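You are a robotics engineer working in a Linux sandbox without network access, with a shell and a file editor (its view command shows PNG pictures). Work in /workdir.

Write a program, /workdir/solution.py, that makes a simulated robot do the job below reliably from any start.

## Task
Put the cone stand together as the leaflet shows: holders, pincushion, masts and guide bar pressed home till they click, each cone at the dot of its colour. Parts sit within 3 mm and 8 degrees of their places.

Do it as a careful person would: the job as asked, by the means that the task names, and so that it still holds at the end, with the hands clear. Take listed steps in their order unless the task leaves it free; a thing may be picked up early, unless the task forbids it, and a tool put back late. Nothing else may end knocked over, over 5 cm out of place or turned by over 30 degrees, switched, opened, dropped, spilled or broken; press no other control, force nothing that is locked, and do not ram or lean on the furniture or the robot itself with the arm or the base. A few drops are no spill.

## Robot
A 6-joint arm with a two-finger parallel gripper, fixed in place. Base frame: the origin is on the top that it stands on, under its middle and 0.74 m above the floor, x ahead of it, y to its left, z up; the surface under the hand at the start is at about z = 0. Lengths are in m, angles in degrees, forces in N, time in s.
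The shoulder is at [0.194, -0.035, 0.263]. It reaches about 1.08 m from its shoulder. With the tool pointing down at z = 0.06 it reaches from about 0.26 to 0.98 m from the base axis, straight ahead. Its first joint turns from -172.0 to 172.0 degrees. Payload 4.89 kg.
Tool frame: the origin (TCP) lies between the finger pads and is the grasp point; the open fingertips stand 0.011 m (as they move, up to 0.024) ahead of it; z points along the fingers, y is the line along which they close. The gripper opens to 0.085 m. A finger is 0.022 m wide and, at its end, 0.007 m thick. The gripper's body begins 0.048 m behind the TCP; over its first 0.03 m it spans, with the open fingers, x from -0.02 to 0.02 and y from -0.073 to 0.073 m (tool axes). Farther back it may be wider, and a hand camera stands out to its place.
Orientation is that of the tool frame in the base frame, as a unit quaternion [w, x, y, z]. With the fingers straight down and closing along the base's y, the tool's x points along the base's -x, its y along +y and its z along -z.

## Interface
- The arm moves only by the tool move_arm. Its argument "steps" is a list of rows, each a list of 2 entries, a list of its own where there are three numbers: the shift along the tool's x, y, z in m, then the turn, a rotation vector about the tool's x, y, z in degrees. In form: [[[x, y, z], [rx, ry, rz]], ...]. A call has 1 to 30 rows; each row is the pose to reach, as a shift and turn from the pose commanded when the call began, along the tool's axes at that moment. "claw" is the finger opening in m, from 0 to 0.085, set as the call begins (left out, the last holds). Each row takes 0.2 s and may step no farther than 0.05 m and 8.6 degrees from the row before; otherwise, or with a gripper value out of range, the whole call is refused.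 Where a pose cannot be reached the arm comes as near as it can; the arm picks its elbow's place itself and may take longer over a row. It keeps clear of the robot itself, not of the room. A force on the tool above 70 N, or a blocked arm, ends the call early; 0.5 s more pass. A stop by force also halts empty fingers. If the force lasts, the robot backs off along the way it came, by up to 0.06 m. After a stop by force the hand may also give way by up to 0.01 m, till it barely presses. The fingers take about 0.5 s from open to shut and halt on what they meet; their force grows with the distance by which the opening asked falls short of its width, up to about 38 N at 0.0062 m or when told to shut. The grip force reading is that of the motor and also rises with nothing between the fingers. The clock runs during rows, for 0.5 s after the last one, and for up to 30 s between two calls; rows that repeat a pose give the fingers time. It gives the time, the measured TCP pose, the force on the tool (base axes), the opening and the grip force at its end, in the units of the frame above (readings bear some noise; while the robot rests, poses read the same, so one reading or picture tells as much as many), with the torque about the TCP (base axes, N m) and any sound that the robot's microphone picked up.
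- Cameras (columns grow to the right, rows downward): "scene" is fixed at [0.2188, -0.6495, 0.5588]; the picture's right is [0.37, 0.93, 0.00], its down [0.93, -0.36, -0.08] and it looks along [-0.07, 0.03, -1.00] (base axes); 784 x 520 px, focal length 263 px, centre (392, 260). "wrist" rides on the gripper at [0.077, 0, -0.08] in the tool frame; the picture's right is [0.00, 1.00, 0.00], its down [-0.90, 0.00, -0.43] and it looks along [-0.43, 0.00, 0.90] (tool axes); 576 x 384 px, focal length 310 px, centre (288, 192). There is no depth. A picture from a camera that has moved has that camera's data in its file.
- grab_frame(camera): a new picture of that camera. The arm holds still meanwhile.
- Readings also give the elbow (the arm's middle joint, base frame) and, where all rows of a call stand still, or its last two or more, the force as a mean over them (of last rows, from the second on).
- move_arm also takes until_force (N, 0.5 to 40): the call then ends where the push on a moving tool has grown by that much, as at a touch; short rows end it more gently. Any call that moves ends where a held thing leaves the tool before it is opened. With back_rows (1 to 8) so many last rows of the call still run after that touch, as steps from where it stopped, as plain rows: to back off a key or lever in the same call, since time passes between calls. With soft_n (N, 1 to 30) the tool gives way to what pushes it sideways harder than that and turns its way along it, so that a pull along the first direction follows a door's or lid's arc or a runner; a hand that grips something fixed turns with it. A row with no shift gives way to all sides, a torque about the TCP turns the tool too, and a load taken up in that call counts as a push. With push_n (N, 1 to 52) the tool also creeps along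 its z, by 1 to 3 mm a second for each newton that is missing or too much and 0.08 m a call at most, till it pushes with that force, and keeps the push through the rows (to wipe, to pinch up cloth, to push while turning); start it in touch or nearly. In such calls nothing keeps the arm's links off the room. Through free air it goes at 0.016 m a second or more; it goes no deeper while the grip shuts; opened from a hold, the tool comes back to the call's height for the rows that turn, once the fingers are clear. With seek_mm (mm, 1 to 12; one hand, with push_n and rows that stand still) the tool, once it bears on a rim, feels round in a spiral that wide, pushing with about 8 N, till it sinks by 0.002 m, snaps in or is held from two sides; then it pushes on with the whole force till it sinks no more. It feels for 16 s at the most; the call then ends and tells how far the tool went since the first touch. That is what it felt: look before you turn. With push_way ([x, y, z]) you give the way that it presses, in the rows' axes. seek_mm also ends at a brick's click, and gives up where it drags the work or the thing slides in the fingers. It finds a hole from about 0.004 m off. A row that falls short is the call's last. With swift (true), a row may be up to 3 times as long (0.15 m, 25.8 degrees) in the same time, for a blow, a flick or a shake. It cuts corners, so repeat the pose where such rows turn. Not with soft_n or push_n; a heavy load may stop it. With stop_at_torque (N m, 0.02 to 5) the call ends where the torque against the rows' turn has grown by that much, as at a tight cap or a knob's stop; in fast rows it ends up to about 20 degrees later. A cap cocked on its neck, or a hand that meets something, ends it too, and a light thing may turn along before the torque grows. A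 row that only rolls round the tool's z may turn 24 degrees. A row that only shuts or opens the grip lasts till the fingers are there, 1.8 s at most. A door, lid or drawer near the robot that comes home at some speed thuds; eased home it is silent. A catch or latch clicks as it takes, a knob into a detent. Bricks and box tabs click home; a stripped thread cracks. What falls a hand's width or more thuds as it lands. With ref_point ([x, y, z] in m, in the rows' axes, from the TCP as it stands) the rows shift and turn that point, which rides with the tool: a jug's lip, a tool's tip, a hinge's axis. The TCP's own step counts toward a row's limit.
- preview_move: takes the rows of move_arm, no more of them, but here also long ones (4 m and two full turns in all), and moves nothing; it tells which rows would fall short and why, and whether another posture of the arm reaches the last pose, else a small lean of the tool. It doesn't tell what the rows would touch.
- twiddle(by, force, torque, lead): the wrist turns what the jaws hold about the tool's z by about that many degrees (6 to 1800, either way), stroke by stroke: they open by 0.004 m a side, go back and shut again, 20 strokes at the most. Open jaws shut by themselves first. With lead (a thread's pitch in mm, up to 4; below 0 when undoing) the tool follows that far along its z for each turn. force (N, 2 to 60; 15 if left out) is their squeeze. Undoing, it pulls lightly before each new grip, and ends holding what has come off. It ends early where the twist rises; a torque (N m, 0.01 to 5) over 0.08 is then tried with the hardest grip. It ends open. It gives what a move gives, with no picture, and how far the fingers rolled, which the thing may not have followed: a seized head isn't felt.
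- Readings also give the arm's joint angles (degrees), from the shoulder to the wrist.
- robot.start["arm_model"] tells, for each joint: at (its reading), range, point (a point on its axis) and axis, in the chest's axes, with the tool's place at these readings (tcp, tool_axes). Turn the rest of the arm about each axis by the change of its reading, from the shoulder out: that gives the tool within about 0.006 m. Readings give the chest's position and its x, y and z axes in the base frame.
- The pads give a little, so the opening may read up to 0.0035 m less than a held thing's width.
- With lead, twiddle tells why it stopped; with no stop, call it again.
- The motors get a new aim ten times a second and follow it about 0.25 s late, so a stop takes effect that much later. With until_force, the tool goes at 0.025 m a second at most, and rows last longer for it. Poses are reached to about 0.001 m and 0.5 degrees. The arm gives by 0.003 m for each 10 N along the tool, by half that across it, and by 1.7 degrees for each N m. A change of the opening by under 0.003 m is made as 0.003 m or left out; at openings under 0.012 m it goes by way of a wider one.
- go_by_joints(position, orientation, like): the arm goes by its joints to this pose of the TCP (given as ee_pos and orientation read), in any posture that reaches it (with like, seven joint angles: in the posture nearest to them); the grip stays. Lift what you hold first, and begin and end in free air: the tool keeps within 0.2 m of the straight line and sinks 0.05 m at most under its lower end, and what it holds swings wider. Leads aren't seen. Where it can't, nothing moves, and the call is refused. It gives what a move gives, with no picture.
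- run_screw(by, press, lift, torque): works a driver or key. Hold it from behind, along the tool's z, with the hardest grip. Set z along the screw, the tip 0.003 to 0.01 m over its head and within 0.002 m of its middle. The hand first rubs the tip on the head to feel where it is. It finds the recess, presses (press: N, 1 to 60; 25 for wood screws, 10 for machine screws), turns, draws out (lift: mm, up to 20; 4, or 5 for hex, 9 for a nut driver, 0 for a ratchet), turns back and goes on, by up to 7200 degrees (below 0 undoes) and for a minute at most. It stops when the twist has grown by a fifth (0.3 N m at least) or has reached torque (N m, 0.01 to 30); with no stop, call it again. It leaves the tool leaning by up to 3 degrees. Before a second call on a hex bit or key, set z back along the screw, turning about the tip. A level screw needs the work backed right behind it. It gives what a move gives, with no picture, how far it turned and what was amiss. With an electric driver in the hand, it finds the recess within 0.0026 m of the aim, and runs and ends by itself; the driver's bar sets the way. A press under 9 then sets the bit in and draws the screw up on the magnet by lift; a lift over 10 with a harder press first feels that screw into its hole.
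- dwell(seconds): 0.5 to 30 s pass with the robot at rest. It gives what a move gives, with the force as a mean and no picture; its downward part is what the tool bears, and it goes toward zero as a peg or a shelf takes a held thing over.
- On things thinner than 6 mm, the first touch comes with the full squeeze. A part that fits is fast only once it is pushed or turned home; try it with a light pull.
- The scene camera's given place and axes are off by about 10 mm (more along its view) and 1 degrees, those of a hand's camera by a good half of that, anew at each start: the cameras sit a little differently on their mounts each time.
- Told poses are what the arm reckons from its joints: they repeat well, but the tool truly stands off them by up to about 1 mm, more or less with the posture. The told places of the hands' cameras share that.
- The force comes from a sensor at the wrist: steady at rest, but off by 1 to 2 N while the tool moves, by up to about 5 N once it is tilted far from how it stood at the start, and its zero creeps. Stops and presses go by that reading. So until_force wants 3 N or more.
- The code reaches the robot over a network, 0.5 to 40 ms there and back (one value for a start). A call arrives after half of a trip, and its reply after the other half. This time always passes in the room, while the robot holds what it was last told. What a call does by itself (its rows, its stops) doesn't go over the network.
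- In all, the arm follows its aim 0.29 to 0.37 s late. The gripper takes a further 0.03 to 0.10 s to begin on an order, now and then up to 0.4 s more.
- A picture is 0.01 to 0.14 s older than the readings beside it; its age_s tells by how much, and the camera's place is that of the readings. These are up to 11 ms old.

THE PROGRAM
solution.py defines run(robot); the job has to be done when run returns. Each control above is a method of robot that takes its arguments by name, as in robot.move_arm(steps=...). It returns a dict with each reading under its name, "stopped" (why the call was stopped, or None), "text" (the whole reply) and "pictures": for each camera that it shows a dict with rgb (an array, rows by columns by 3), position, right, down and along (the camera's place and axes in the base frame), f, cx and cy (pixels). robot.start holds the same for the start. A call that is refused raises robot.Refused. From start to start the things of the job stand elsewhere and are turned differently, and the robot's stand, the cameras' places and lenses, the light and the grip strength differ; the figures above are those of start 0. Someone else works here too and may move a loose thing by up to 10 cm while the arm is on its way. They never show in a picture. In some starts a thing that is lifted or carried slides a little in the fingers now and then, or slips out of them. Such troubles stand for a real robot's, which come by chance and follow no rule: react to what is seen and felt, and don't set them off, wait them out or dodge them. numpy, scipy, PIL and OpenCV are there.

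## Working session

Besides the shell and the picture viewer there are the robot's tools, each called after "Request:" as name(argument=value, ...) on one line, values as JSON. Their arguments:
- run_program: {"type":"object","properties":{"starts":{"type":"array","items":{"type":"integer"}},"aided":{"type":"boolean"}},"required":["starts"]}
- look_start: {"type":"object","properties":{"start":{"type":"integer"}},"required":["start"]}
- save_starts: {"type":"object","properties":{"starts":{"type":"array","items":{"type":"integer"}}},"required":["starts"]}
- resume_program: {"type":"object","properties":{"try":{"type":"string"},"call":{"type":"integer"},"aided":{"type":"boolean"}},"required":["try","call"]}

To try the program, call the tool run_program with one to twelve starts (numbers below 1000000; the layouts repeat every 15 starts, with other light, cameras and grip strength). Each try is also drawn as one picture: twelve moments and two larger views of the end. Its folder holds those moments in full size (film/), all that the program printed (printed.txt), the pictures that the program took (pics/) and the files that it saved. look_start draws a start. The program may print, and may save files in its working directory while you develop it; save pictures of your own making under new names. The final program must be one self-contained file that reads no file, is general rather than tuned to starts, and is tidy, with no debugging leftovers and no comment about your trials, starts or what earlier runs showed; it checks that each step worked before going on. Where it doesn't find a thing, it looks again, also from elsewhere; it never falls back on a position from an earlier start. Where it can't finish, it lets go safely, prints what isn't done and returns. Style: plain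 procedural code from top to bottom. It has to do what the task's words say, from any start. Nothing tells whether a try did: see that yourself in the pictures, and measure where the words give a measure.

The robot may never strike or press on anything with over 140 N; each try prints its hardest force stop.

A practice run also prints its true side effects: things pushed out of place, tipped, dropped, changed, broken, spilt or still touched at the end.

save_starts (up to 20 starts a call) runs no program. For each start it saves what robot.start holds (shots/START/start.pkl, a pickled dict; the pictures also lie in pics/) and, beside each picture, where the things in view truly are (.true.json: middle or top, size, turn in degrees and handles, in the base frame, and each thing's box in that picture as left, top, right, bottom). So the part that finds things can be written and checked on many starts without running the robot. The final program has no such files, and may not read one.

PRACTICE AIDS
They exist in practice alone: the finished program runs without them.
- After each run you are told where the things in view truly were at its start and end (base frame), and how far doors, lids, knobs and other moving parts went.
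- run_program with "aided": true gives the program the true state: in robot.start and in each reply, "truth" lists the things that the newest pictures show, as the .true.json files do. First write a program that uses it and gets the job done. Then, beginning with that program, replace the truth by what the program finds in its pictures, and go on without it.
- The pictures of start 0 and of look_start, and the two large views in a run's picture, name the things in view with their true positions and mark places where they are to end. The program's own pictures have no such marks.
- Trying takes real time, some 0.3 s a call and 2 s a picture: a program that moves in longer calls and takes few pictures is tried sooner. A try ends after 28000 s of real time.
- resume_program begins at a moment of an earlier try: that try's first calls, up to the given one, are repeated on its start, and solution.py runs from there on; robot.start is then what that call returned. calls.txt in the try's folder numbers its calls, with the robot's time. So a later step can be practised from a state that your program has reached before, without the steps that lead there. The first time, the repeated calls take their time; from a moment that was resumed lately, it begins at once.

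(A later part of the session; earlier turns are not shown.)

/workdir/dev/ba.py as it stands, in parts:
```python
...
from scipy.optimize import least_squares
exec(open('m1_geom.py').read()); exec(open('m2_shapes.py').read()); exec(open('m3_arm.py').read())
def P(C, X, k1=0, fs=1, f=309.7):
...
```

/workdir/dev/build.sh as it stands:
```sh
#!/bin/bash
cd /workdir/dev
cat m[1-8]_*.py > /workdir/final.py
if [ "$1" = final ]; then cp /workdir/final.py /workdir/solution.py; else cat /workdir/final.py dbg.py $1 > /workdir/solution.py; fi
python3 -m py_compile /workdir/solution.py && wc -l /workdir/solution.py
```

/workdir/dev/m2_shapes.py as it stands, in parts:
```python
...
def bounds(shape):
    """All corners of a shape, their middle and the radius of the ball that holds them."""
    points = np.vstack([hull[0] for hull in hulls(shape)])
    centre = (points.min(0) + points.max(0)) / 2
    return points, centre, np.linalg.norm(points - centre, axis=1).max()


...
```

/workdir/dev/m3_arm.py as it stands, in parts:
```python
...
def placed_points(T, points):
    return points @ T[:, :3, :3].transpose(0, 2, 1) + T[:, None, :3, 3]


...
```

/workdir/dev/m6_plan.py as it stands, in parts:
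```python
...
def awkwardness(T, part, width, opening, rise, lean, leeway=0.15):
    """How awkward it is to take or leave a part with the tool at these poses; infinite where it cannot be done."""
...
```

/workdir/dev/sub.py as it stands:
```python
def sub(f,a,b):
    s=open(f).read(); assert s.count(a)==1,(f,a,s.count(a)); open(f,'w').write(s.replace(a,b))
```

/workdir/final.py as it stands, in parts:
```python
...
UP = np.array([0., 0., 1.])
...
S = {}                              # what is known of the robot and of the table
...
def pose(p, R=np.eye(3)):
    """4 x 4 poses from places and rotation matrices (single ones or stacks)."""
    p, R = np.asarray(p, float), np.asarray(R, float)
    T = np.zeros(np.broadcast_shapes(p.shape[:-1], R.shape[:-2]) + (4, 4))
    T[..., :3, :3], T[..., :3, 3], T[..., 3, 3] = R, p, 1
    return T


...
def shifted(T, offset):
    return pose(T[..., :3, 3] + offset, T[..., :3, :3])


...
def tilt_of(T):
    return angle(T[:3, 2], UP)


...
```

View /tmp/m.png

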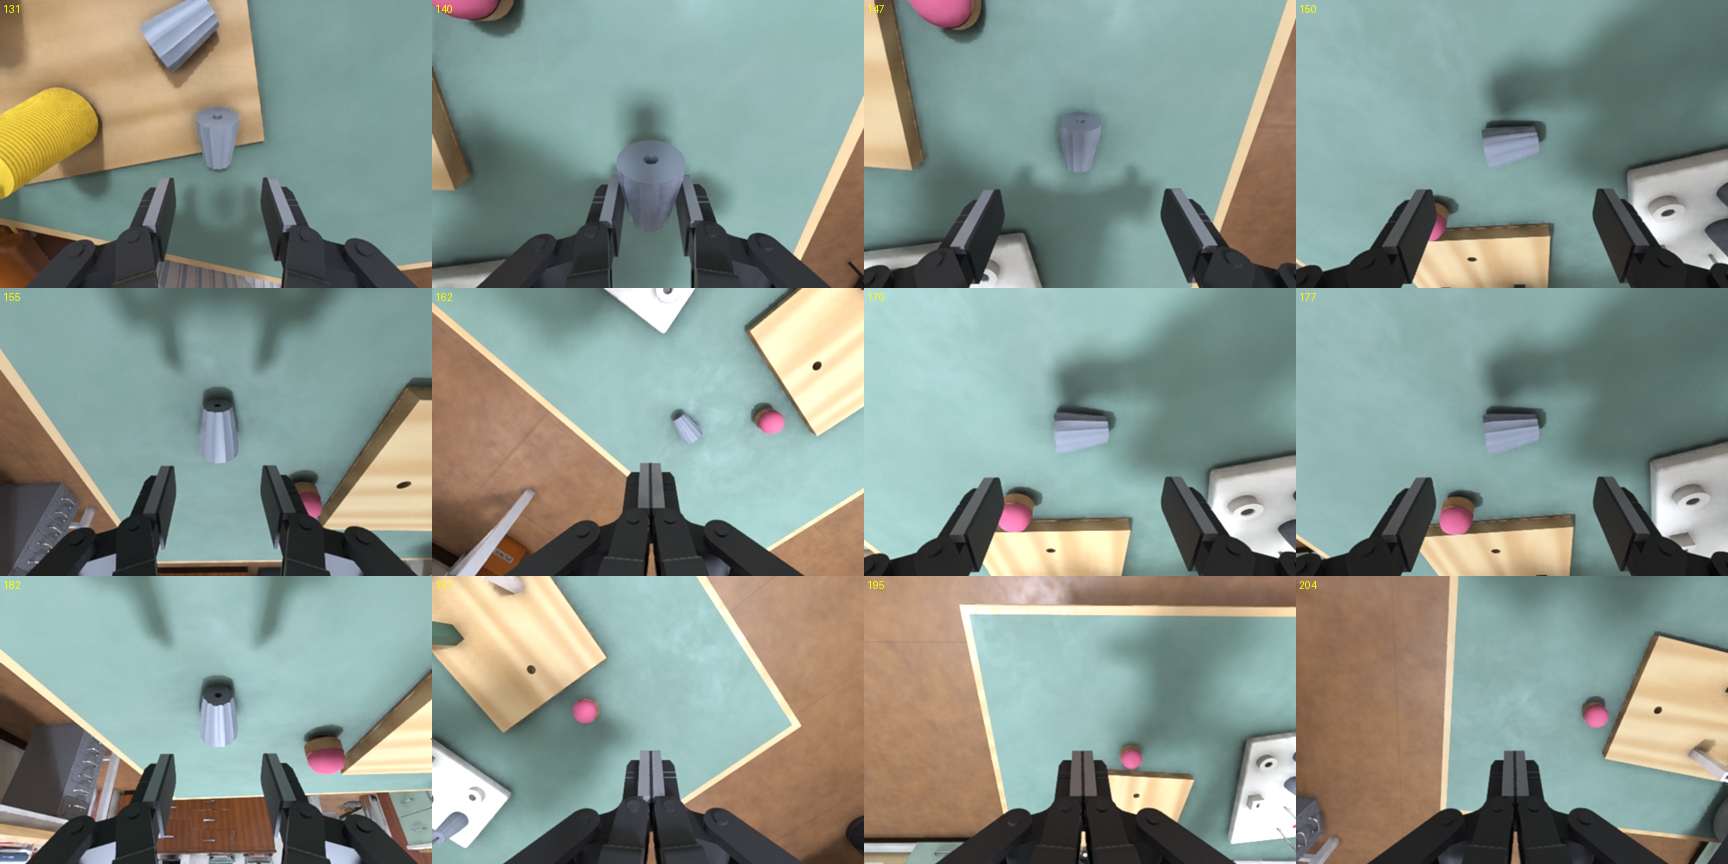

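```bash
cd /workdir/dev; cat m3_*.py m6_*.py
```

```text
# ---------------------------------------------------------------- the arm and the room it needs

SHOULDER = np.array([0.06, 0, 0.263])
UPPER_ARM, FOREARM, SIDE_STEP, WRIST_LINK, HAND_LENGTH = 0.425, 0.392, 0.134, 0.1, 0.242
JOINT_RANGE = np.array([[-165, 165], [-90, 108], [12, 157], [-60, 268], [14, 146], [-170, 170]])
OPEN, EMPTY = 0.085, 0.0015     # finger openings
OWN_ROOM = 0.25                 # the free radius around the first joint's axis
OVERHANG = 0.06                 # how far the arm freely reaches past the table's edge; what stands beyond is unknown
# What is asked of a way, the most first: the gap to known things, a height above anything loose, and the leeway past the overhang.
DEMANDS = ((0.025, 0.125, 0.004), (0.012, 0.115, 0.01), (0.005, 0.115, 0.02), (0.005, -1, 0.02), (0.005, -1, 0.1))


def joints(T):
    """Joint angles for tool poses, in the posture that the arm starts in; NaN where out of reach."""
    w = T[..., :3, 3] - HAND_LENGTH * T[..., :3, 2] - SHOULDER
    with np.errstate(invalid='ignore'):
        out = np.sqrt(w[..., 0] ** 2 + w[..., 1] ** 2 - SIDE_STEP ** 2)
        pan = np.arctan2(w[..., 1], w[..., 0]) - np.arctan2(SIDE_STEP, out)
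        M = turn('z', -np.degrees(pan)) @ T[..., :3, :3] @ DOWN
        pitch = np.arctan2(M[..., 0, 2], M[..., 2, 2])
        x, z = out - WRIST_LINK * np.cos(pitch), w[..., 2] + WRIST_LINK * np.sin(pitch)
        elbow = np.arccos((x * x + z * z - UPPER_ARM ** 2 - FOREARM ** 2) / (2 * UPPER_ARM * FOREARM))
        lift = np.arctan2(x, z) - np.arctan2(FOREARM * np.sin(elbow), UPPER_ARM + FOREARM * np.cos(elbow))
        return np.degrees(np.stack([pan, lift, elbow, lift + elbow - pitch, np.arccos(np.clip(-M[..., 1, 2], -1, 1)),
                                    -np.arctan2(M[..., 1, 0], M[..., 1, 1])], -1))


def tool_axes(q):
    pitch = q[..., 1] + q[..., 2] - q[..., 3]
    return turn('z', q[..., 0]) @ turn('y', pitch) @ turn('x', 90 - q[..., 4]) @ turn('z', -q[..., 5]) @ DOWN


def in_reach(T, spare=0):
    q = joints(T)
    return ((q > JOINT_RANGE[:, 0] + spare) & (q < JOINT_RANGE[:, 1] - spare * np.array([1, 1, 0.1, 1, 1, 1]))).all(-1)


def effort(T):
    """How far the joints have to turn to get to these poses, in full turns."""
    return np.nan_to_num(np.abs(joints(T) - joints(S['at'])).sum(-1) / 360, nan=1)


def fingertip(opening):
    """How far the fingertips stand ahead of the TCP at this opening."""
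    return np.sqrt(0.0571 ** 2 - (opening / 2 - 0.005) ** 2) - 0.0327


def hand_balls(opening):
    """Balls (x, y, z, radius) in the tool frame that fill the fingers, the gripper, its camera and the wrist."""
    tip, y = fingertip(opening), opening / 2
    half = [(x, y + 0.0035, tip - 0.0035 - back, 0.0035) for x in (-0.0075, 0, 0.0075) for back in np.linspace(0, 0.03, 6)]
    half += [(x, y + out, tip, 0) for x in (-0.011, 0.011) for out in (0, 0.007)]
    half += [(x, y + 0.004 + r, tip - back, r) for x in (-0.005, 0.005) for back, r in ((0.014, 0.005), (0.024, 0.007), (0.036, 0.009))]
    crank = 0.68 - 9.4 * opening
    joint, knuckle = np.array([y + 0.024, tip - 0.05]), [0.0306 + 0.0317 * np.cos(crank), 0.0317 * np.sin(crank) - 0.0835]
    half += [(x, *(joint + (knuckle - joint) * share), 0.01) for x in (-0.004, 0.004) for share in np.linspace(0, 1, 5)]
    half += [(x, y + 0.008, tip - 0.047, 0.008) for x in (-0.012, 0.012)] + [(0, side, -0.068, 0.021) for side in (0.01, 0.03)]
    balls = half + [(x, -y, z, r) for x, y, z, r in half]
    balls += [(0, 0, z, 0.042) for z in (-0.112, -0.14, -0.17, -0.2, -0.23, -0.26)]
    lens = S['mount'][:3, 3]
    balls += [(lens[0] + 0.006, 0, lens[2] - 0.015, 0.027), (0.055, 0, -0.11, 0.015), (-0.04, 0, -0.108, 0.029)]
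    return np.array(balls)


def placed_points(T, points):
    return points @ T[:, :3, :3].transpose(0, 2, 1) + T[:, None, :3, 3]


def distance_to_rod(points, start, end):
    along = (end - start)[..., None, :]
    offset = points - start[..., None, :]
    share = ((offset * along).sum(-1) / (along ** 2).sum(-1)).clip(0, 1)
    return np.linalg.norm(offset - share[..., None] * along, axis=-1)


def body(T, opening, load=None):
    """Balls that fill the hand, a load (points in the tool frame) and the arm at each pose, and the hand's gap to the robot itself."""
    q = joints(T)
    plane = turn('z', q[:, 0])
    side, upper = plane[:, :, 1], (plane @ turn('y', q[:, 1]))[:, :, 2]
    link = (plane @ turn('y', q[:, 1] + q[:, 2] - q[:, 3]))[:, :, 0]

    balls = hand_balls(opening) if load is None else np.vstack([hand_balls(opening), np.c_[load, np.zeros(len(load))]])
    hand, radii = placed_points(T, balls[:, :3]), balls[:, 3]
    root = SHOULDER + 0.138 * side
    second = T[:, :3, 3] - HAND_LENGTH * T[:, :3, 2] - WRIST_LINK * link
    first, elbow = second - 0.127 * side, SHOULDER + UPPER_ARM * upper + 0.007 * side
    # the robot's own links as rods; the gripper's neck (the widest balls) cannot meet the forearm or the wrist
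    trunk = [(root - 0.1 * side, root + 0.02 * side, 0.097), (root, root + 0.4 * upper, 0.078), (SHOULDER - 0.1 * UP, SHOULDER + 0.02 * UP, 0.088)]
    forearm = [(first, end, np.where(radii < 0.04, 0.07, 0)) for end in (elbow, first + 0.095 * side)]
    own_gap = np.min([(distance_to_rod(hand, start, end) - radii - thickness).min(1) for start, end, thickness in trunk + forearm], 0)

    arm = [second + link * s for s in (-0.02, 0.02, 0.06)] + [first + side * s for s in (-0.02, 0.02, 0.06, 0.095)]
    arm += [first + (elbow - first) * s for s in np.linspace(0.1, 1, 10)] + [root + upper * s for s in np.linspace(0.15, 0.42, 6)]
    housing = [elbow, root + UPPER_ARM * upper]
    return np.concatenate([hand, np.stack(arm + housing, 1)], 1), np.r_[radii, np.full(len(arm), 0.049), 0.062, 0.077], own_gap


def excess(T, opening):
    """By how much hand and arm reach farther past the table's edge than they freely may."""
    middles, radii, _ = body(T.reshape(-1, 4, 4), opening)
    outside = np.minimum(-inside_table(middles) - S['overhang'], np.linalg.norm(middles[..., :2] - SHOULDER[:2], axis=-1) - OWN_ROOM)
    return np.nan_to_num((outside + radii).max(1).clip(0), nan=0.3)


def clearance(T, opening, skip=(), load=None):
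    """The least gap that hand, arm and load keep at each pose; -1 where the arm cannot go.

    The fingers' gaps to the table and the boards count double or more, since those are well known."""
    T = T.reshape(-1, 4, 4)
    result = np.full(len(T), -1.)
    good = in_reach(T)
    for stopped in S['stops']:
        good &= np.abs(joints(T) - stopped)[:, :5].max(1) > 4
    middles, radii, own_gap = body(T[good], opening, load)
    double = np.broadcast_to(1 + (radii < 0.012), middles.shape[:2])
    gaps = double * (middles[..., 2] - radii)
    for thing in others(*skip):
        near = np.linalg.norm(middles - middle(thing), axis=-1) - radii < bounds(thing['shape'])[2] + 0.05
        weight = double[near] ** {'cone board': 1, 'mast board': 2}.get(thing['shape'], 0)
        gaps[near] = np.minimum(gaps[near], weight * (distance_to(thing, middles[near]) - np.broadcast_to(radii, near.shape)[near]))
    result[good] = np.where(own_gap > 0, gaps.min(1), -1)
    return result


def roomy(T, gap):
    """Which poses leave the arm this gap, over the table and not rearing up or back. Where few do, the next best count too."""
    room = clearance(T, S['width'], [S['held']], load_points())
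    strain = excess(T, S['width']) + 2 * (gap - room).clip(0) + (-22 - joints(T)[:, 1]).clip(0) / 500 + (T[:, 2, 3] - 0.55).clip(0)
    strain = np.where(in_reach(T, 6) & (room > gap / 2), strain, np.inf)
    return strain <= min(np.sort(strain)[7], strain.min() + 0.03, 0.1)


# ---------------------------------------------------------------- moving

def note(reply):
    """Keep a reply's readings and the sounds of parts that snap home or pop out. An arm that met something keeps closer in."""
    w, x, y, z = reply['orientation']
    S['at'] = pose(reply['ee_pos'], Rotation.from_quat([x, y, z, w]).as_matrix())
    S['width'] = reply['grip_width']
    heard = ' '.join(re.findall('heard: (.*)', reply.get('text', '')))
    S['sounds'] += re.findall('snap|pop', heard.replace('click', 'snap'))
    if re.search('leant on|was blocked', reply.get('text', '')):
        S['overhang'] = max(S['overhang'] - 0.015, 0.02)
    return reply


def send(way, **options):
    """Go through these poses, a row for each. Gives why the robot stopped early, if it did."""
    rows = [[T[:3, 3].tolist(), np.degrees(to_rotvec(T[:3, :3])).tolist()] for T in inverse(S['at']) @ np.array(way)]
    try:
        reply = note(S['robot'].move_arm(steps=rows, **options))
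    except S['robot'].Refused as refusal:
        raise Trouble(f'a move was refused: {refusal}')
    held = S['held']
    if held and S['width'] < max(EMPTY, 0.7 * held['width']):
        held.update(width=S['width'], turned=True)
        raise Trouble(f"the {held['name']} slipped {'out of' if S['width'] < EMPTY else 'round in'} the fingers")
    return reply['stopped'] or ('out of reach' if 'out of reach' in reply['text'] else None)


def stay(rows=3, **options):
    return send([S['at']] * rows, **options)


def line(start, end, shares):
    """Poses at these shares of the way from start to end: the TCP goes straight and the wrist's joints turn evenly."""
    q0, q1 = joints(start), joints(end)
    shares = np.asarray(shares)[:, None]
    turning = to_rotvec(start[:3, :3].T @ end[:3, :3])
    if np.isfinite([q0, q1]).all() and (np.linalg.norm(turning) > 0.2 or abs(q1[5] - q0[5]) > 90):
        axes = tool_axes(q0 + (q1 - q0) * shares)
    else:
        axes = start[:3, :3] @ Rotation.from_rotvec(turning * shares).as_matrix()
    return pose(start[:3, 3] + (end[:3, 3] - start[:3, 3]) * shares, axes)


def full_rows(start, end):
    """How many rows at full speed the way from start to end takes."""
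    axes = line(start, end, np.linspace(0, 1, 21))[:, :3, :3]
    fastest = np.degrees(np.linalg.norm(to_rotvec(axes[:-1].transpose(0, 2, 1) @ axes[1:]), axis=1)).max()
    return max(np.linalg.norm(end[:3, 3] - start[:3, 3]) / 0.04, fastest * 20 / 8)


def back_off(way):
    """After a stop on a way: go back along it a little, and shun that posture from now on."""
    S['stops'].append(joints(S['at']))
    apart = np.array([full_rows(S['at'], T) for T in way])
    earlier = [T for T, rows in zip(way[:apart.argmin()], apart) if rows > 1.2] or way[:1]
    send(line(S['at'], earlier[-1], np.linspace(0, 1, 13)[1:]))


def glide(*corners):
    """Go from corner to corner, starting and stopping softly at each."""
    calls, start = [[]], S['at']
    for corner in corners:
        pieces = int(full_rows(start, corner) / 18) + 1
        for end in line(start, corner, np.arange(1, pieces + 1) / pieces):
            span = full_rows(start, end)
            rows = min(int(max(1.57 * span, 4.6 * np.sqrt(span))) + 1, 30)
            if len(calls[-1]) + rows > 30:
                calls.append([])
            calls[-1] += list(line(start, end, (1 - np.cos(np.pi * np.arange(1, rows + 1) / rows)) / 2))
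            start = end
    for way in calls:
        start, why = S['at'], send(way)
        if why:
            back_off([start] + way)
            raise Trouble(f'the arm was stopped: {why}')


def feel(end, force, slack, step=0.005):
    """Go slowly and straight toward a pose, till a touch. Tells whether the tool got within the slack of it.

    The force reading wavers while the tool moves, so a touch that comes too early is tried again a little harder."""
    for harder in (0, 2):
        rows = int(np.linalg.norm(end[:3, 3] - S['at'][:3, 3]) / step) + 1
        send(line(S['at'], end, np.linspace(0, 1, min(rows, 30) + 1)[1:]), until_force=force + harder)
        if np.linalg.norm(end[:3, 3] - S['at'][:3, 3]) < slack:
            return True
    return False


def backed(T, distance):
    """Tool poses drawn back along the fingers."""
    return shifted(T, -distance * T[..., :3, 2])


def load_points():
    held = S['held']
    return apply(held['grip'], skin(held['shape'])) if held else None


def routes(start, end):
    """Ways from start to end as lists of corners, the shortest first."""
    yield [end]
    mid = (start[:3, 3] + end[:3, 3]) / 2 - SHOULDER
    outward = unit(mid * [1, 1, 0])
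    unbent = joints(np.array([start, end]))     # with its wrist unbent the hand has room to roll
    unbent[:, 0], unbent[:, 4] = unbent[:, 0].mean(), 90
    # close to the robot's stand, the way begins or ends with a step away from it
    away = [0.06 * turn('z', a)[:, 0] + rise * UP for rise in (0.04, 0) for a in (0, -90, 90)]
    steps = [[T] + [shifted(T, step) for step in away if np.linalg.norm(T[:2, 3]) < 0.35] for T in (start, end)]
    for first, last in itertools.product(*steps):
        for height in (0.16, 0.2, 0.25, 0.31, 0.38):
            a, b = (shifted(T, UP * max(height - T[2, 3], 0)) for T in (first, last))
            ways = [[a, b]]
            for reach in (0.55, 0.42, 0.68):
                via = pose(SHOULDER * [1, 1, 0] + outward * reach + UP * height, line(start, end, [0.5])[0, :3, :3])
                # near the robot or the edge of its reach there is no room to turn: get away first, and turn in the open
                turned = [pose(via[:3, 3], T[:3, :3]) for T in (start, end)]
                ways += [[via], [a, via, b], [a, via], [via, b], [a, *turned, b], turned, [backed(first, 0.06), *turned, backed(last, 0.06)],
                         [a, *pose(via[:3, 3], tool_axes(unbent)), b]]
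            yield from ([first, *way, last, end] for way in ways)


def grade(start, end, ends, end_gaps, end_excess):
    """The first of the demands that a leg of a way meets. Close to the way's ends, no more is asked than holds there."""
    if not in_reach(end):
        return len(DEMANDS)
    fine, load = line(start, end, np.linspace(0, 1, int(2.5 * full_rows(start, end)) + 2)[1:]), load_points()
    offsets = fine[:, None, :3, 3] - ends[:, :3, 3]
    away, aside = np.linalg.norm(offsets, axis=2), np.linalg.norm(offsets[..., :2], axis=2)
    heights = placed_points(fine, np.array([[0, 0, 0.025]]) if load is None else load)[..., 2].min(1)
    gaps = clearance(fine, S['width'], [S['held']], load)
    getting_free = (gaps == -1) & (end_gaps[0] == -1) & (away[:, 0] < 0.05)
    enough = (np.maximum(end_gaps, -0.1) - 0.002 + away / 6).min(1)
    beyond = excess(fine, S['width']) - (end_excess - aside / 4).max(1).clip(0)
    for k, (gap, height, leeway) in enumerate(DEMANDS):
        if ((gaps >= np.minimum(gap, enough)) & ((heights > height) | (aside.min(1) < 0.05)) & (beyond < leeway) | getting_free).all():
            return k
    return len(DEMANDS)


def free_way(end, bold):
    """The corners of a way to a pose through free air; None if there is none. Only a bold way may swing far past the table's edge."""
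    ends, grades = np.array([S['at'], end]), {}
    end_gaps, end_excess = clearance(ends, S['width'], [S['held']], load_points()), excess(ends, S['width'])
    for demand in range(len(DEMANDS) - (not bold) if end_gaps[1] > -1 else 0):
        for corners in routes(*ends):
            legs = [(a, b) for a, b in zip([ends[0]] + corners, corners) if np.abs(a - b).max() > 1e-6] or [ends]
            for a, b in legs:
                key = a.tobytes() + b.tobytes()
                if key not in grades:
                    grades[key] = grade(a, b, ends, end_gaps, end_excess)
                if grades[key] > demand:
                    break
            else:
                return [b for _, b in legs]
    return None


def visit(end, bold=True):
    """Go to a pose if there is a free way to it."""
    way = free_way(end, bold)
    if way:
        glide(*way)
    return bool(way)


def travel(end):
    if not visit(end):
        raise Trouble('there is no free way')


# ---------------------------------------------------------------- choosing grips and places

# Where a part may be gripped, the best first: a point of it, how the fingers are turned from closing along its y, and its width there.
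GRIPS = {'holder': [((0, 0, 0.022), ('z', 0), 0.033), ((0, 0, 0.022), ('x', 90), 0.044)],
         'cone': [((0, 0, 0.058), ('z', 0), 0.047), ((0, 0, 0.042), ('z', 0), 0.05), ((0, 0, 0.074), ('z', 0), 0.044)],
         'pincushion': [((0, 0, 0.012), ('z', 0), 0.038)],
         'lower mast': [((0, 0, 0.065), ('z', 0), 0.018), ((0, 0, 0.065), ('z', 90), 0.024)],
         'upper mast': [((0, 0, 0.05), ('z', 0), 0.015), ((0, 0, 0.05), ('z', 90), 0.021)],
         'guide bar': [((0, 0, 0.015), ('z', 0), 0.0175)]
         + [((x, 0, 0.015), ('x', roll), 0.0145) for roll in (0, 21, -21, 30, -30) for x in (0.069, 0.088, 0.095)]
         + [((x, 0, 0.015), ('x', 90), 0.0055) for x in (0.069, -0.069)] + [((0, 0, 0), ('z', 90), 0.027)]}
# How far the hand may lean while it puts a part in.
LEAN = {'holder': 21, 'cone': 21, 'pincushion': 61, 'lower mast': 91, 'upper mast': 91, 'guide bar': 91}
APPROACH, LIFT, HOVER, SHOVE = 0.07, 0.017, 0.012, 0.035
TIGHT, ROOMY = 0.004, 0.012     # the least gap around the hand, and the gap that is sought


def twins(shape, T):
    """The poses in which a part looks just as it does at T."""
    spins = heading(T[2, :2]) + np.arange(0, 360, 15) if is_round(shape) else np.array([0, 180])
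    return T @ pose([0, 0, 0], turn('z', spins))


def seat_poses(part):
    """The poses in which a part may sit in a free seat, in the base's frame."""
    return np.concatenate([twins(part['shape'], pose(place)) for place in free_seats(part)])


def spare_places(part, near):
    """Poses in which a part could be left for a while, and how little each is liked."""
    shape = part['shape']
    spots = grid(*S['table box'], 0.02).reshape(-1, 3)
    free = np.min([inside_table(spots) - 0.02] + [distance_to(thing, spots + 0.01 * UP) for thing in others(part)]
                  + [np.linalg.norm(spots - spot, axis=1) for spot in S['blocked']], 0)
    reach = np.linalg.norm(spots, axis=1)
    merit = np.minimum(free, 0.13) - 0.3 * np.abs(reach - reach.clip(0.5, 0.72)) - 0.04 * np.linalg.norm(spots - near, axis=1)
    merit += S['rng'].uniform(0, 0.005, len(spots))
    poses = []
    for _ in range(2):
        spot = spots[merit.argmax()]
        merit -= np.linalg.norm(spots - spot, axis=1) < 0.08
        poses += [shifted(resting(shape, turn('z', yaw) @ turn('x', a) @ turn('y', b) @ turn('z', flip)), spot)
                  for a, b in STEADY[shape] for yaw in range(0, 360, 30) for flip in (0, 180)]
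    poses = np.array(poses)
    tilts = np.array([tilt_of(T) for T in poses])
    dislike = tilts / 15 + 10 * (tilts > 150)
    # one that is left lying has to be taken next by a hand that leans toward its top, or along the bar
    axis, slants = (0, (40, -40)) if shape == 'guide bar' else (2, [30])
    for slant, flip in itertools.product(slants, (0, 180)):
        leaning = turn('z', heading(poses[:, :2, axis].T)) @ turn('y', slant) @ DOWN @ turn('z', flip)
        T = pose(placed_points(poses, bounds(shape)[1][None])[:, 0] + 0.02 * UP, leaning)
        dislike += np.minimum(awkwardness(T, part, 0.04, 0.06, 0.02, 80), 4) * (tilts > 60)
    return poses, dislike


@functools.cache
def grip_poses(shape, point, twist, width, opening):
    """Tool poses, in a part's frame, for one of its grips from all sides; and how little each is liked."""
    balls, itself = hand_balls(opening), dict(shape=shape, T=np.eye(4))
    pad = grid([-0.01, -0.029], [0.01, -0.001], 0.002).reshape(-1, 3)[:, [0, 2, 1]] + UP * fingertip(width)
    depths = [(0.015, 0)] * (shape == 'holder') + [(0.01, 0.15), (0.0055, 0.6), (0.0025, 3)]      # how far the fingertips reach past the point
    depths += [(0.004, 1.3), (0.0005, 3.1), (-0.0015, 3.2), (-0.004, 3.4)] * (not is_round(shape))
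    poses, dislike = [], []
    for pitch, flip, (depth, risk) in itertools.product(range(0, 181, 10), (0, 180), depths):
        G = backed(pose(point, turn(*twist) @ turn('y', pitch) @ DOWN @ turn('z', flip)), fingertip(width) - depth)
        firm = depth > 0.002 or (distance_to(itself, apply(G, pad)) < 0).mean() > 0.18      # a pad's corner may do on a flat face
        if firm and (distance_to(itself, apply(G, balls[:, :3])) - balls[:, 3]).min() > 0.002:
            poses.append(G)
            dislike.append(risk)
    return np.reshape(poses, (-1, 4, 4)), np.array(dislike)


def awkwardness(T, part, width, opening, rise, lean, leeway=0.15):
    """How awkward it is to take or leave a part with the tool at these poses; infinite where it cannot be done."""
    stack, T = T.shape[:-2], T.reshape(-1, 4, 4)
    tilt = np.degrees(np.arccos((-T[:, 2, 2]).clip(-1, 1)))
    gap, beyond = np.where((tilt < lean) & in_reach(T, 2), ROOMY, -1.), np.zeros(len(T))
    checks = [(T, opening), (T, width), (shifted(T, rise * UP), width)] + [(backed(T, APPROACH * share), opening) for share in (1, 0.3, 0.6)]
    for poses, fingers in checks:
        good = gap > TIGHT
        gap[good] = np.minimum(gap[good], clearance(poses[good], fingers, [part]))
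    good = gap > TIGHT
    beyond[good] = np.maximum(excess(T[good], opening), excess(backed(T[good], APPROACH), opening))
    cost = 3 * (ROOMY - gap) / ROOMY + 40 * beyond + (tilt / 50) ** 2 + tilt / 100 + 0.5 * ~in_reach(T, 12) + 0.2 * effort(T)
    return np.where(good & (beyond <= leeway), cost, np.inf).reshape(stack)


def best_grip(part, goals, dislike, rise, lean, leeway):
    """The best way to take a part so that it can be left at one of the goals: its pose, the tool's pose on it, the width and the opening."""
    shape, least, best = part['shape'], np.inf, None
    same, plays = twins(shape, part['T']), [0.008, 0.0045] + [0.003] * (shape == 'guide bar')
    for (rank, (point, twist, width)), play in itertools.product(enumerate(GRIPS[shape]), plays):
        on_edges = twist[1] % 90 != 0
        handicap = 0.4 * np.sqrt(rank) + 20 * abs(point[0]) + (0.008 - play) / 0.0035 + on_edges
        if handicap > least:
            continue
        opening = width + 2 * play
        G, cost = grip_poses(shape, point, twist, width, opening)
        taking = awkwardness(same[:, None] @ G, part, width, opening, LIFT, 80, leeway) + 1.5 * np.abs((same[:, None] @ G)[..., 2, 1])
        taking += S['rng'].uniform(0, 0.01 + 0.4 * part['failures'], taking.shape)
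        cost = cost + handicap + taking.min(0)
        for k in np.flatnonzero(np.isfinite(cost))[np.argsort(cost[np.isfinite(cost)])]:
            if cost[k] + np.min(dislike) > least:
                break
            total = cost[k] + (awkwardness(goals @ G[k], part, width, width + 0.01, rise, lean) + dislike).min()
            if total < least:
                least, best = total, (same[taking[:, k].argmin()], G[k], width, opening)
    return best


def grip_for_seat(part, leeway):
    shape = part['shape']
    return best_grip(part, named('base')['T'] @ seat_poses(part), 0, ENTRY[shape] + HOVER, LEAN[shape], leeway)


def grip_for_moving(part, leeway):
    return best_grip(part, *spare_places(part, middle(part)), 0.03, 95 if part['shape'] == 'guide bar' else 72, leeway)


def in_the_way(part, plan, leeway):
    """A loose neighbour that has to go before the plan finds a grip on a part; None if that would not help."""
    places = np.vstack([middle(part), apply(named('base')['T'], free_seats(part))])
    near = sorted(((distance_to(thing, places).min(), k) for k, thing in enumerate(S['things'])
                   if thing['T'] is not None and thing is not part and thing['shape'] in PARTS and 'seat' not in thing))
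    near = [S['things'][k] for distance, k in near[:6] if distance < 0.2]
    poses, found = [thing['T'] for thing in near], None
    for thing in near:
        thing['T'] = None
        if plan(part, leeway):
            found = thing
            break
    for thing, T in zip(near, poses):
        thing['T'] = T
    return found


def best_shove(part):
    """The tool's poses at the start and the end of a push that takes a part away from the things around it and from the table's edge."""
    points, centre = apply(part['T'], skin(part['shape'])), middle(part)
    pushes, costs = [], []
    for azimuth in range(0, 360, 15):
        way = turn('z', azimuth)[:, 0]
        moved = points + SHOVE * way * np.array([0.3, 1])[:, None, None]
        gaps = np.array([inside_table(moved) - 0.03] + [distance_to(thing, moved) for thing in others(part)])
        crowding = np.exp(-gaps.clip(-0.02) / 0.015).mean((1, 2)).sum()
        back = ((centre - points) @ way).max()
        for height, spin in itertools.product((-0.004, 0.002, 0.008), (0, 90, 180, 270)):
            T = backed(pose(centre - (back + 0.017) * way + height * UP, turn('z', azimuth + spin) @ DOWN), fingertip(0))
            pushes.append([shifted(T, length * way) for length in (0, SHOVE / 2, SHOVE + 0.006)])
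            costs.append(10 * crowding + 100 * height + S['rng'].uniform(0, 0.1 + 0.2 * part['failures']))
    costs += awkwardness(np.array(pushes), part, 0, 0, 0, 10).max(1) / 2
    if not np.isfinite(costs.min()):
        raise Trouble(f"there is no way to get at the {part['name']}")
    return pushes[costs.argmin()][::2]


def best_goal(part, goals, dislike, rise, lean):
    """Which of the goals suits the held part best."""
    cost = awkwardness(goals @ inverse(part['grip']), part, S['width'], S['width'] + 0.01, rise, lean) + dislike
    if not np.isfinite(cost.min()):
        raise Trouble(f"the {part['name']} cannot be left anywhere as it is held")
    return cost.argmin()
```

```bash
cd /workdir/runs; python3 - <<'E'
import glob,re,numpy as np
n=0;rows=[]
for f in sorted(glob.glob('04[124]_*/log.txt')+glob.glob('038_*/log.txt')):
    last=None;prev=None
    for l in open(f):
        m=re.search(r'study -> (.*) at \[(.*?)\] tilt (\d+)',l)
        if m: last=(m[1],np.array(m[2].split(),float),int(m[3]))
        m=re.search(r'put_down -> at \[(.*?)\] tilt (\d+)',l)
        if m and last:
            p=np.array(m[1].split(),float)
            again=prev is not None and np.linalg.norm((prev-last[1])[:2])<0.05
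            rows.append((f[:12],last[0],last[2],int(m[2]),np.linalg.norm((p-last[1])[:2]),again)); prev=p
print(len(rows), 'regrips in', len(set(r[0] for r in rows)))
for r in rows:
    if r[5]: print(r[0],r[1],r[2],'->',r[3],'%.2f'%r[4])
d=np.array([r[4] for r in rows if not r[5]]); print(np.percentile(d,[10,25,50,75,90]).round(2))
import collections; print(collections.Counter((r[1].split()[-1],r[3]>60) for r in rows))
E
```

```text
153 regrips in 36
038_start60/ holder 99 -> 14 0.11
038_start60/ green cone 95 -> 0 0.02
038_start63/ yellow cone 95 -> 0 0.02
038_start64/ holder 102 -> 14 0.22
038_start65/ holder 99 -> 14 0.03
038_start65/ green cone 95 -> 0 0.00
038_start66/ holder 100 -> 14 0.30
038_start66/ green cone 95 -> 0 0.02
038_start67/ holder 100 -> 14 0.26
038_start75/ holder 99 -> 14 0.15
038_start75/ green cone 95 -> 0 0.02
041_start61/ holder 100 -> 14 0.00
041_start61/ holder 99 -> 14 0.00
041_start61/ holder 101 -> 14 0.09
041_start61/ holder 98 -> 14 0.09
041_start76/ holder 100 -> 14 0.09
041_start76/ holder 100 -> 14 0.00
041_start76/ holder 100 -> 14 0.00
041_start76/ holder 97 -> 14 0.09
041_start78/ yellow cone 95 -> 0 0.10
041_start80/ holder 99 -> 14 0.02
041_start80/ green cone 95 -> 0 0.00
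041_start81/ holder 101 -> 14 0.24
041_start81/ green cone 96 -> 0 0.00
041_start83/ holder 100 -> 14 0.06
041_start88/ holder 100 -> 14 0.18
041_start88/ yellow cone 95 -> 0 0.00
041_start89/ pincushion 117 -> 37 0.00
041_start89/ green cone 95 -> 0 0.00
042_start100 green cone 95 -> 0 0.04
042_start103 holder 99 -> 14 0.22
042_start103 yellow cone 95 -> 0 0.06
042_start104 green cone 95 -> 0 0.00
042_start90/ holder 102 -> 13 0.10
042_start90/ green cone 95 -> 0 0.04
042_start91/ holder 99 -> 14 0.09
042_start91/ holder 98 -> 14 0.00
042_start91/ holder 98 -> 14 0.00
042_start91/ holder 99 -> 14 0.00
042_start93/ yellow cone 95 -> 0 0.14
042_start94/ holder 99 -> 14 0.22
042_start95/ holder 99 -> 14 0.45
042_start95/ green cone 95 -> 0 0.02
044_start214 holder 98 -> 14 0.22
[0.24 0.35 0.47 0.6  0.69]
Counter({('holder', False): 81, ('holder', True): 29, ('cone', False): 21, ('cone', True): 16, ('pincushion', False): 4, ('pincushion', True): 2})
```

```bash
cd /workdir/dev; cat m5_*.py; grep -n "STEADY" -A3 m2_*.py | head -12
```

```text
# ---------------------------------------------------------------- looking around

SURVEY_HEIGHT = 0.36


def look():
    """A new view from the hand's camera, in which a held part counts as hiding what is behind it."""
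    view = as_view(S['robot'].grab_frame(camera='wrist')['pictures']['wrist'], S['width'])
    if S['held']:
        view['clear'] &= ~covered(view, [dict(S['held'], T=view['tool'] @ S['held']['grip'])], 21)
    return view


def loose_parts():
    return [thing for thing in S['things'] if thing['shape'] in PARTS and 'seat' not in thing and thing is not S['held']]


def note_table(views):
    """Take the table to be what the robot's foot and the mat in these views span."""
    spots = grid([-1.3, -1.3], [1.3, 1.3], 0.01)
    like = np.array([pick_pixels(colour_map(view, 'mat'), project(view, spots), np.nan) for view in views], np.float32)
    votes = np.nansum(like, 0) / (np.isfinite(like).sum(0) + 0.01)
    mat = cv2.morphologyEx((votes > 0.5).astype(np.uint8), cv2.MORPH_OPEN, np.ones((2, 2), np.uint8))
    count, labels, stats, _ = cv2.connectedComponentsWithStats(cv2.dilate(mat, np.ones((5, 5), np.uint8)))
    if count < 2:
        raise Trouble('the table is not in sight')
    points = spots[(labels == 1 + stats[1:, cv2.CC_STAT_AREA].argmax()) & (mat > 0) | (np.linalg.norm(spots, axis=2) < 0.08)][:, :2]
    S['table'], S['table box'] = ConvexHull(points).equations, np.array([points.min(0), points.max(0)])


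def view_pose(target, azimuth, elevation, distance):
    """Tool poses from which the hand's camera looks at the target, along this azimuth and this far down."""
    R = turn('z', azimuth) @ turn('y', elevation + angle(S['mount'][:3, 2], UP) - 90) @ DOWN
    offset = S['mount'][:3, 3] + S['mount'][:3, 2] * distance[:, None]
    return pose(target - (R @ offset[..., None])[..., 0], R)


def would_see(T, points, thing=None):
    """Which points the hand's camera would show with the tool at T."""
    return in_sight(dict(S['first view'], tool=T), points, thing)


def set_out():
    """From wherever the hand is, rise above all that stands on the table, to the nearest pose that leaves the arm room."""
    offsets = grid([-0.2, -0.2], [0.2, 0.2], 0.02).reshape(-1, 3)
    T = shifted(S['at'], offsets + UP * max(SURVEY_HEIGHT - S['at'][2, 3], 0))
    cramped = (0.03 - clearance(T, S['width'])).clip(0) + ~in_reach(T, 6)
    glide(T[np.argmin(np.linalg.norm(offsets, axis=1) + 10 * cramped + 0.5 * excess(T, S['width']))])


def survey(near=None, radius=1.3, most=10, earlier=()):
    """Add pictures from above to earlier ones till each place on the table, or near a point on it, is in two or three of them."""
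    spots = grid(*(S['table box'] + [[-0.04], [0.04]]), 0.04).reshape(-1, 3) + 0.03 * UP
    spots = spots[(inside_table(spots) > -0.05) & (distance_to(named('robot stand'), spots) > 0.02)]
    if near is not None:
        spots = spots[np.argsort(np.linalg.norm(spots - near, axis=1))[:int(np.pi * (radius / 0.04) ** 2)]]
    rng = S['rng']
    T = view_pose(spots[rng.integers(len(spots), size=700)], rng.uniform(0, 360, 700), rng.uniform(60, 85, 700), np.full(700, 0.45))
    T[:, 2, 3] = SURVEY_HEIGHT if near is None else 0.28
    T = T[roomy(T, 0.03)][:150]
    lens = (T @ S['mount'])[:, :3, 3]
    seen = np.array([would_see(t, spots) for t in T]).reshape(len(T), len(spots)) * (np.linalg.norm(spots - lens[:, None], axis=2) < 0.62)
    chosen, count = [], sum((in_sight(view, spots) for view in earlier), np.zeros(len(spots)))
    while len(chosen) < min(most, len(T)) and (len(chosen) + len(earlier) < 3 or (count < 2)[seen.any(0)].mean() > 0.02):
        fresh = np.min([np.linalg.norm(lens - lens[k], axis=1) for k in chosen] + [np.full(len(T), 0.15)], 0)
        chosen.append(np.argmax(seen @ 0.3 ** count * fresh))
        count += seen[chosen[-1]]
    views = list(earlier)
    while chosen:
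        k = min(chosen, key=lambda k: effort(T[k]))
        chosen.remove(k)
        if visit(T[k], bold=not views):
            views.append(look())
    return views or [look()]


def close_views(target, points, thing, count, distance):
    """Take pictures of a thing's points from near by, each from another side."""
    azimuth, elevation, far = np.array(list(itertools.product(np.arange(0, 360, 20) + S['rng'].uniform(0, 20), (82, 66, 52), (1, 1.25, 1.6)))).T
    T = view_pose(target, azimuth, elevation, far * distance)
    good = roomy(T, 0.02)
    T, far = T[good], far[good]
    merit = np.array([would_see(t, points, thing).mean() for t in T]) - 0.3 * far
    rays = unit((T @ S['mount'])[:, :3, 3] - target)
    views, apart, turned = [], np.full(len(T), 45.), np.full(len(T), 90.)
    while len(views) < count and (merit > -1).any():
        k = np.argmax(merit + apart / 60 + (count > 2) * turned / 200 - 0.15 * effort(T))
        merit[k] = -9
        if visit(T[k], bold=not views):
            views.append(look())
            apart = np.minimum(apart, np.degrees(np.arccos((rays @ rays[k]).clip(-1, 1))))
            turned = np.minimum(turned, np.degrees(np.arccos((T[:, :3, 0] @ T[k, :3, 0]).clip(-1, 1))))
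    if not views:
        raise Trouble('there is no place to look from')
    return views


def base_marks():
    return np.array([(x, DOT_Y, PLATE_TOP) for x in PIN_X] + [SLOT_SEAT, ROUND_SEAT])


def move_with_base():
    for thing in S['things']:
        if 'seat' in thing:
            thing['T'] = named('base')['T'] @ thing['seat']


def base_views(count):
    base = named('base')
    both_ways = np.vstack([base_marks(), base_marks() * [-1, -1, 1]]) + 0.002 * UP
    return close_views(apply(base['T'], PLATE_TOP * UP), apply(base['T'], base_marks() if S['calibrated'] else both_ways), base, count, 0.25)


def measure_base(views):
    """Find the base in these views, then measure it from near by. The first time this also gives the camera's true place."""
    base, last, mount = named('base'), named('base')['T'], S['mount']
    for thing in S['things']:
        if 'seat' in thing:
            thing['T'] = None
    try:
        if locate(base, views) < 0.2:
            raise Trouble('the base is not in sight')
        if last is not None and base['T'][:3, 0] @ last[:3, 0] < 0:
            base['T'] = base['T'] @ pose([0, 0, 0], turn('z', 180))
        move_with_base()
        close, lens = (base_views(3), []) if S['calibrated'] else (base_views(6), [8, 8, 8, 1, 1, 1])
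        fit(base, views + close, (25, 16, 10, 6, 4), [20, 20, 0.3, 0.01, 0.01, 8] + lens, wanted=['solids'])
        either = [dict(base, T=base['T'] @ pose([0, 0, 0], turn('z', flip))) for flip in (0, 180)]
        base['T'] = None
        base['T'] = max(either, key=lambda guess: support(guess, close, ['marks']))['T']
        move_with_base()
        fit(base, close, (5, 3, 2, 2), [5, 5, 0.3, 0.01, 0.01, 2] + lens, wanted=['marks'])
        if support(base, close, ['marks']) < (0.3 if S['calibrated'] else 0.6):
            raise Trouble('the marks on the base were not made out')
    except Trouble:
        base['T'], S['mount'] = last, mount
        raise
    finally:
        move_with_base()
    return close


def base_stayed(views):
    """Whether the base's marks, as far as these views show them, are where they should be. If so its place is brought up to date."""
    base = named('base')
    before = base['T']
    views = [view for view in views if np.linalg.norm(camera(view)[:3, 3] - before[:3, 3]) < 0.45]
    if sum(len(edges(view, base, 3, ['marks'])[0]) for view in views) < 12:
        return True
    fit(base, views, (5, 3, 2), [1.5, 1.5, 0.1, 0.01, 0.01, 0.3], wanted=['marks'])
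    sure, off = np.concatenate([edges(view, base, 3, ['marks'])[3:] for view in views], 1)
    if (sure * np.exp(-(off / 2) ** 2)).sum() < 0.25 * len(sure):
        base['T'] = before
        return False
    move_with_base()
    return True


def find_base_anew():
    return measure_base(survey(middle(named('base')), 0.25, 5))


def check_base():
    """Make sure of the base's place from near by, and give the views of it."""
    views = base_views(3)
    return views if base_stayed(views) else find_base_anew()


def dot_colours(views):
    """The colours of the base's dots, in the order of the pins."""
    base, hues = named('base'), []
    for dot in apply(base['T'], base_marks()[:4]):
        places = [(view, np.rint(project(view, dot)).astype(int)) for view in views if in_sight(view, dot[None], base)[0]]
        if not places:
            raise Trouble('a dot on the base was not seen')
        hues.append(np.median([hue_of(view['rgb'][v - 1:v + 2, u - 1:u + 2].mean((0, 1))) for view, (u, v) in places], 0))

    def agreement(hue, colour):
        white = np.mean(COLOURS['white'][0], 1)
        return unit((hue - white)[:2]) @ unit((np.mean(COLOURS[colour][0], 1) - white)[:2])

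    return max(itertools.permutations(CONE_COLOURS), key=lambda order: sum(map(agreement, hues, order)))


def find_leaflet(views):
    """Find the leaflet, which stands tall in the arm's way. Pictures that this takes are added to the views."""
    leaflet = named('leaflet')
    for _ in range(3):
        if locate(leaflet, views, count=6):
            views += close_views(middle(leaflet), apply(leaflet['T'], skin('leaflet', 0.05)), leaflet, 2, 0.48)
            if locate(leaflet, views) > 0.2:
                return
        views += survey(most=5)


def learn_table(scene):
    """Find the table, the leaflet, the base, the parts and their boards."""
    S['mat'], S['mount'], S['calibrated'] = mat_hue([scene]), S['told mount'], False
    note_table([scene])
    set_out()
    views = survey()
    S['mat'] = mat_hue(views)
    note_table(views)
    for _ in range(3):      # the table may go on where the first picture did not show it
        views = survey(most=3, earlier=views)
        note_table(views)
    locate(named('base'), views)
    find_leaflet(views)
    close = measure_base(views)
    S['dots'], S['calibrated'] = dot_colours(close), True
    for view in views + close + [S['first view']]:
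        view.update(clear=clear_of_fingers(view, OPEN), maps={})
    note_table(views + close)
    if named('leaflet')['T'] is not None:
        settle(named('leaflet'), views, (14, 10, 6))
    for count, thing in itertools.product((4, 20), loose_parts()):
        if thing['T'] is None:
            locate(thing, views + close, count=count)
    boards = [thing for thing in S['things'] if thing['name'] == 'board' and locate(thing, views)]
    masts = [middle(thing) for thing in others() if thing['shape'] in ('lower mast', 'upper mast', 'guide bar')]
    if boards and masts:
        board = min(boards, key=lambda board: np.linalg.norm(middle(board) - np.median(masts, 0)))
        board['shape'] = 'mast board'
        settle(board, views, (10, 6, 4))


def refresh(views, place):
    """Bring the loose parts around a place up to date with new views."""
    for thing in loose_parts():
        last = thing['T']
        if last is None:
            locate(thing, views, place, 0.15, 2)
            continue
        centre = middle(thing)
        good = [view for view in views if in_sight(view, centre[None], thing)[0]]
        if len(good) > 1 and np.linalg.norm(centre - place) < 0.18 and not locate(thing, good, centre, 0.02, 1):
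            if not locate(thing, views, centre, 0.13, 2):
                thing['T'] = last


def views_of(part):
    set_fingers(OPEN)
    return close_views(middle(part), apply(part['T'], skin(part['shape'], 0.02)), part, 2, 0.25 if part['shape'] == 'guide bar' else 0.2)


def study(part):
    """Measure a loose part and its neighbours from near by; search for it where it has gone."""
    for radius in (0, 0.16, 0.3, 1.3, 1.3):
        near = part.get('seen') if radius < 1 else None
        if radius and (near is not None or radius > 1):
            views = survey(near, radius, 4 if radius < 1 else 10)
            part['T'] = None
            if not base_stayed(views):
                check_base()
            for thing in loose_parts():
                if thing['T'] is None:
                    locate(thing, views, near, radius + 0.05, 6)
        for _ in range(2):
            if part['T'] is not None:
                part['seen'] = middle(part)
                views = views_of(part)
                refresh(views, part['seen'])
                if np.linalg.norm(middle(part) - part['seen']) < 0.03:
                    if locate(part, views, middle(part), 0.02, 2) > (0.4 if radius < 1 else 0.3):     # the best on the whole table may be faint
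                        return
                    break
    part['failures'] += 2
    raise Trouble(f"the {part['name']} cannot be found")
53:STEADY = {'holder': [(0, 0), (0, 14), (0, 98)], 'cone': [(0, 0), (0, 96)], 'pincushion': [(0, 37), (0, 120)],
54-          'lower mast': [(90, 0), (0, 90)], 'upper mast': [(90, 0), (0, 90)], 'guide bar': [(90, 0), (110, 0), (120, 0), (180, 0)]}
55-# How far above its seat a part first meets its pin or hole, and how far above it the part may stick unless it is pressed.
56-ENTRY = {'holder': PIN_TOP - PLATE_TOP, 'cone': PIN_TOP - PLATE_TOP, 'pincushion': 0.01, 'lower mast': 0.013, 'upper mast': 0.013, 'guide bar': 0.013}
```

```bash
cd /workdir/dev; mkdir -p old43 && cp m[1-8]_*.py old43/; python3 - <<'E'
from sub import sub
sub('m6_plan.py', """    reach = np.linalg.norm(spots, axis=1)
    merit = np.minimum(free, 0.13) - 0.3 * np.abs(reach - reach.clip(0.5, 0.72)) - 0.04 * np.linalg.norm(spots - near, axis=1)
    merit += S['rng'].uniform(0, 0.005, len(spots))
    poses = []
""", """    reach, away = np.linalg.norm(spots, axis=1), np.linalg.norm((spots - near)[:, :2], axis=1)
    merit = np.minimum(free, 0.13) - 0.3 * np.abs(reach - reach.clip(0.5, 0.72)) - 0.04 * away + 0.015 * (away < 0.025)
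    merit += S['rng'].uniform(0, 0.005, len(spots))
    poses = []
""")
sub('m6_plan.py', """    tilts = np.array([tilt_of(T) for T in poses])
    dislike = tilts / 15 + 10 * (tilts > 150)
""", """    tilts, middles = np.array([tilt_of(T) for T in poses]), placed_points(poses, bounds(shape)[1][None])[:, 0]
    dislike = tilts / 15 + 10 * (tilts > 150) + (np.linalg.norm((middles - near)[:, :2], axis=1) > 0.05)
""")
sub('m6_plan.py', """        T = pose(placed_points(poses, bounds(shape)[1][None])[:, 0] + 0.02 * UP, leaning)
        dislike += np.minimum(awkwardness(T, part, 0.04, 0.06, 0.02, 80), 4) * (tilts > 60)
""", """        dislike += np.minimum(awkwardness(pose(middles + 0.02 * UP, leaning), part, 0.04, 0.06, 0.02, 80), 4) * (tilts > 60)
""")
sub('m3_arm.py', """    yield [end]
    mid =""", """    yield [end]
    yield [shifted(start, 0.04 * UP), shifted(end, 0.02 * UP), end]
    mid =""")
E
grep -n "def resting" -A8 m2_shapes.py; ./build.sh
```

```text
92:def resting(shape, R):
93-    """The pose in which the shape, turned by R, touches the table with its middle over the origin."""
94-    points, centre, _ = bounds(shape)
95-    return pose([*-(R @ centre)[:2], -(points @ R[2]).min()], R)
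96-
97-
98-def solid_distance(solid, local):
99-    form, at, size, _ = solid
100-    if form == 'box':
1794 /workdir/solution.py
```

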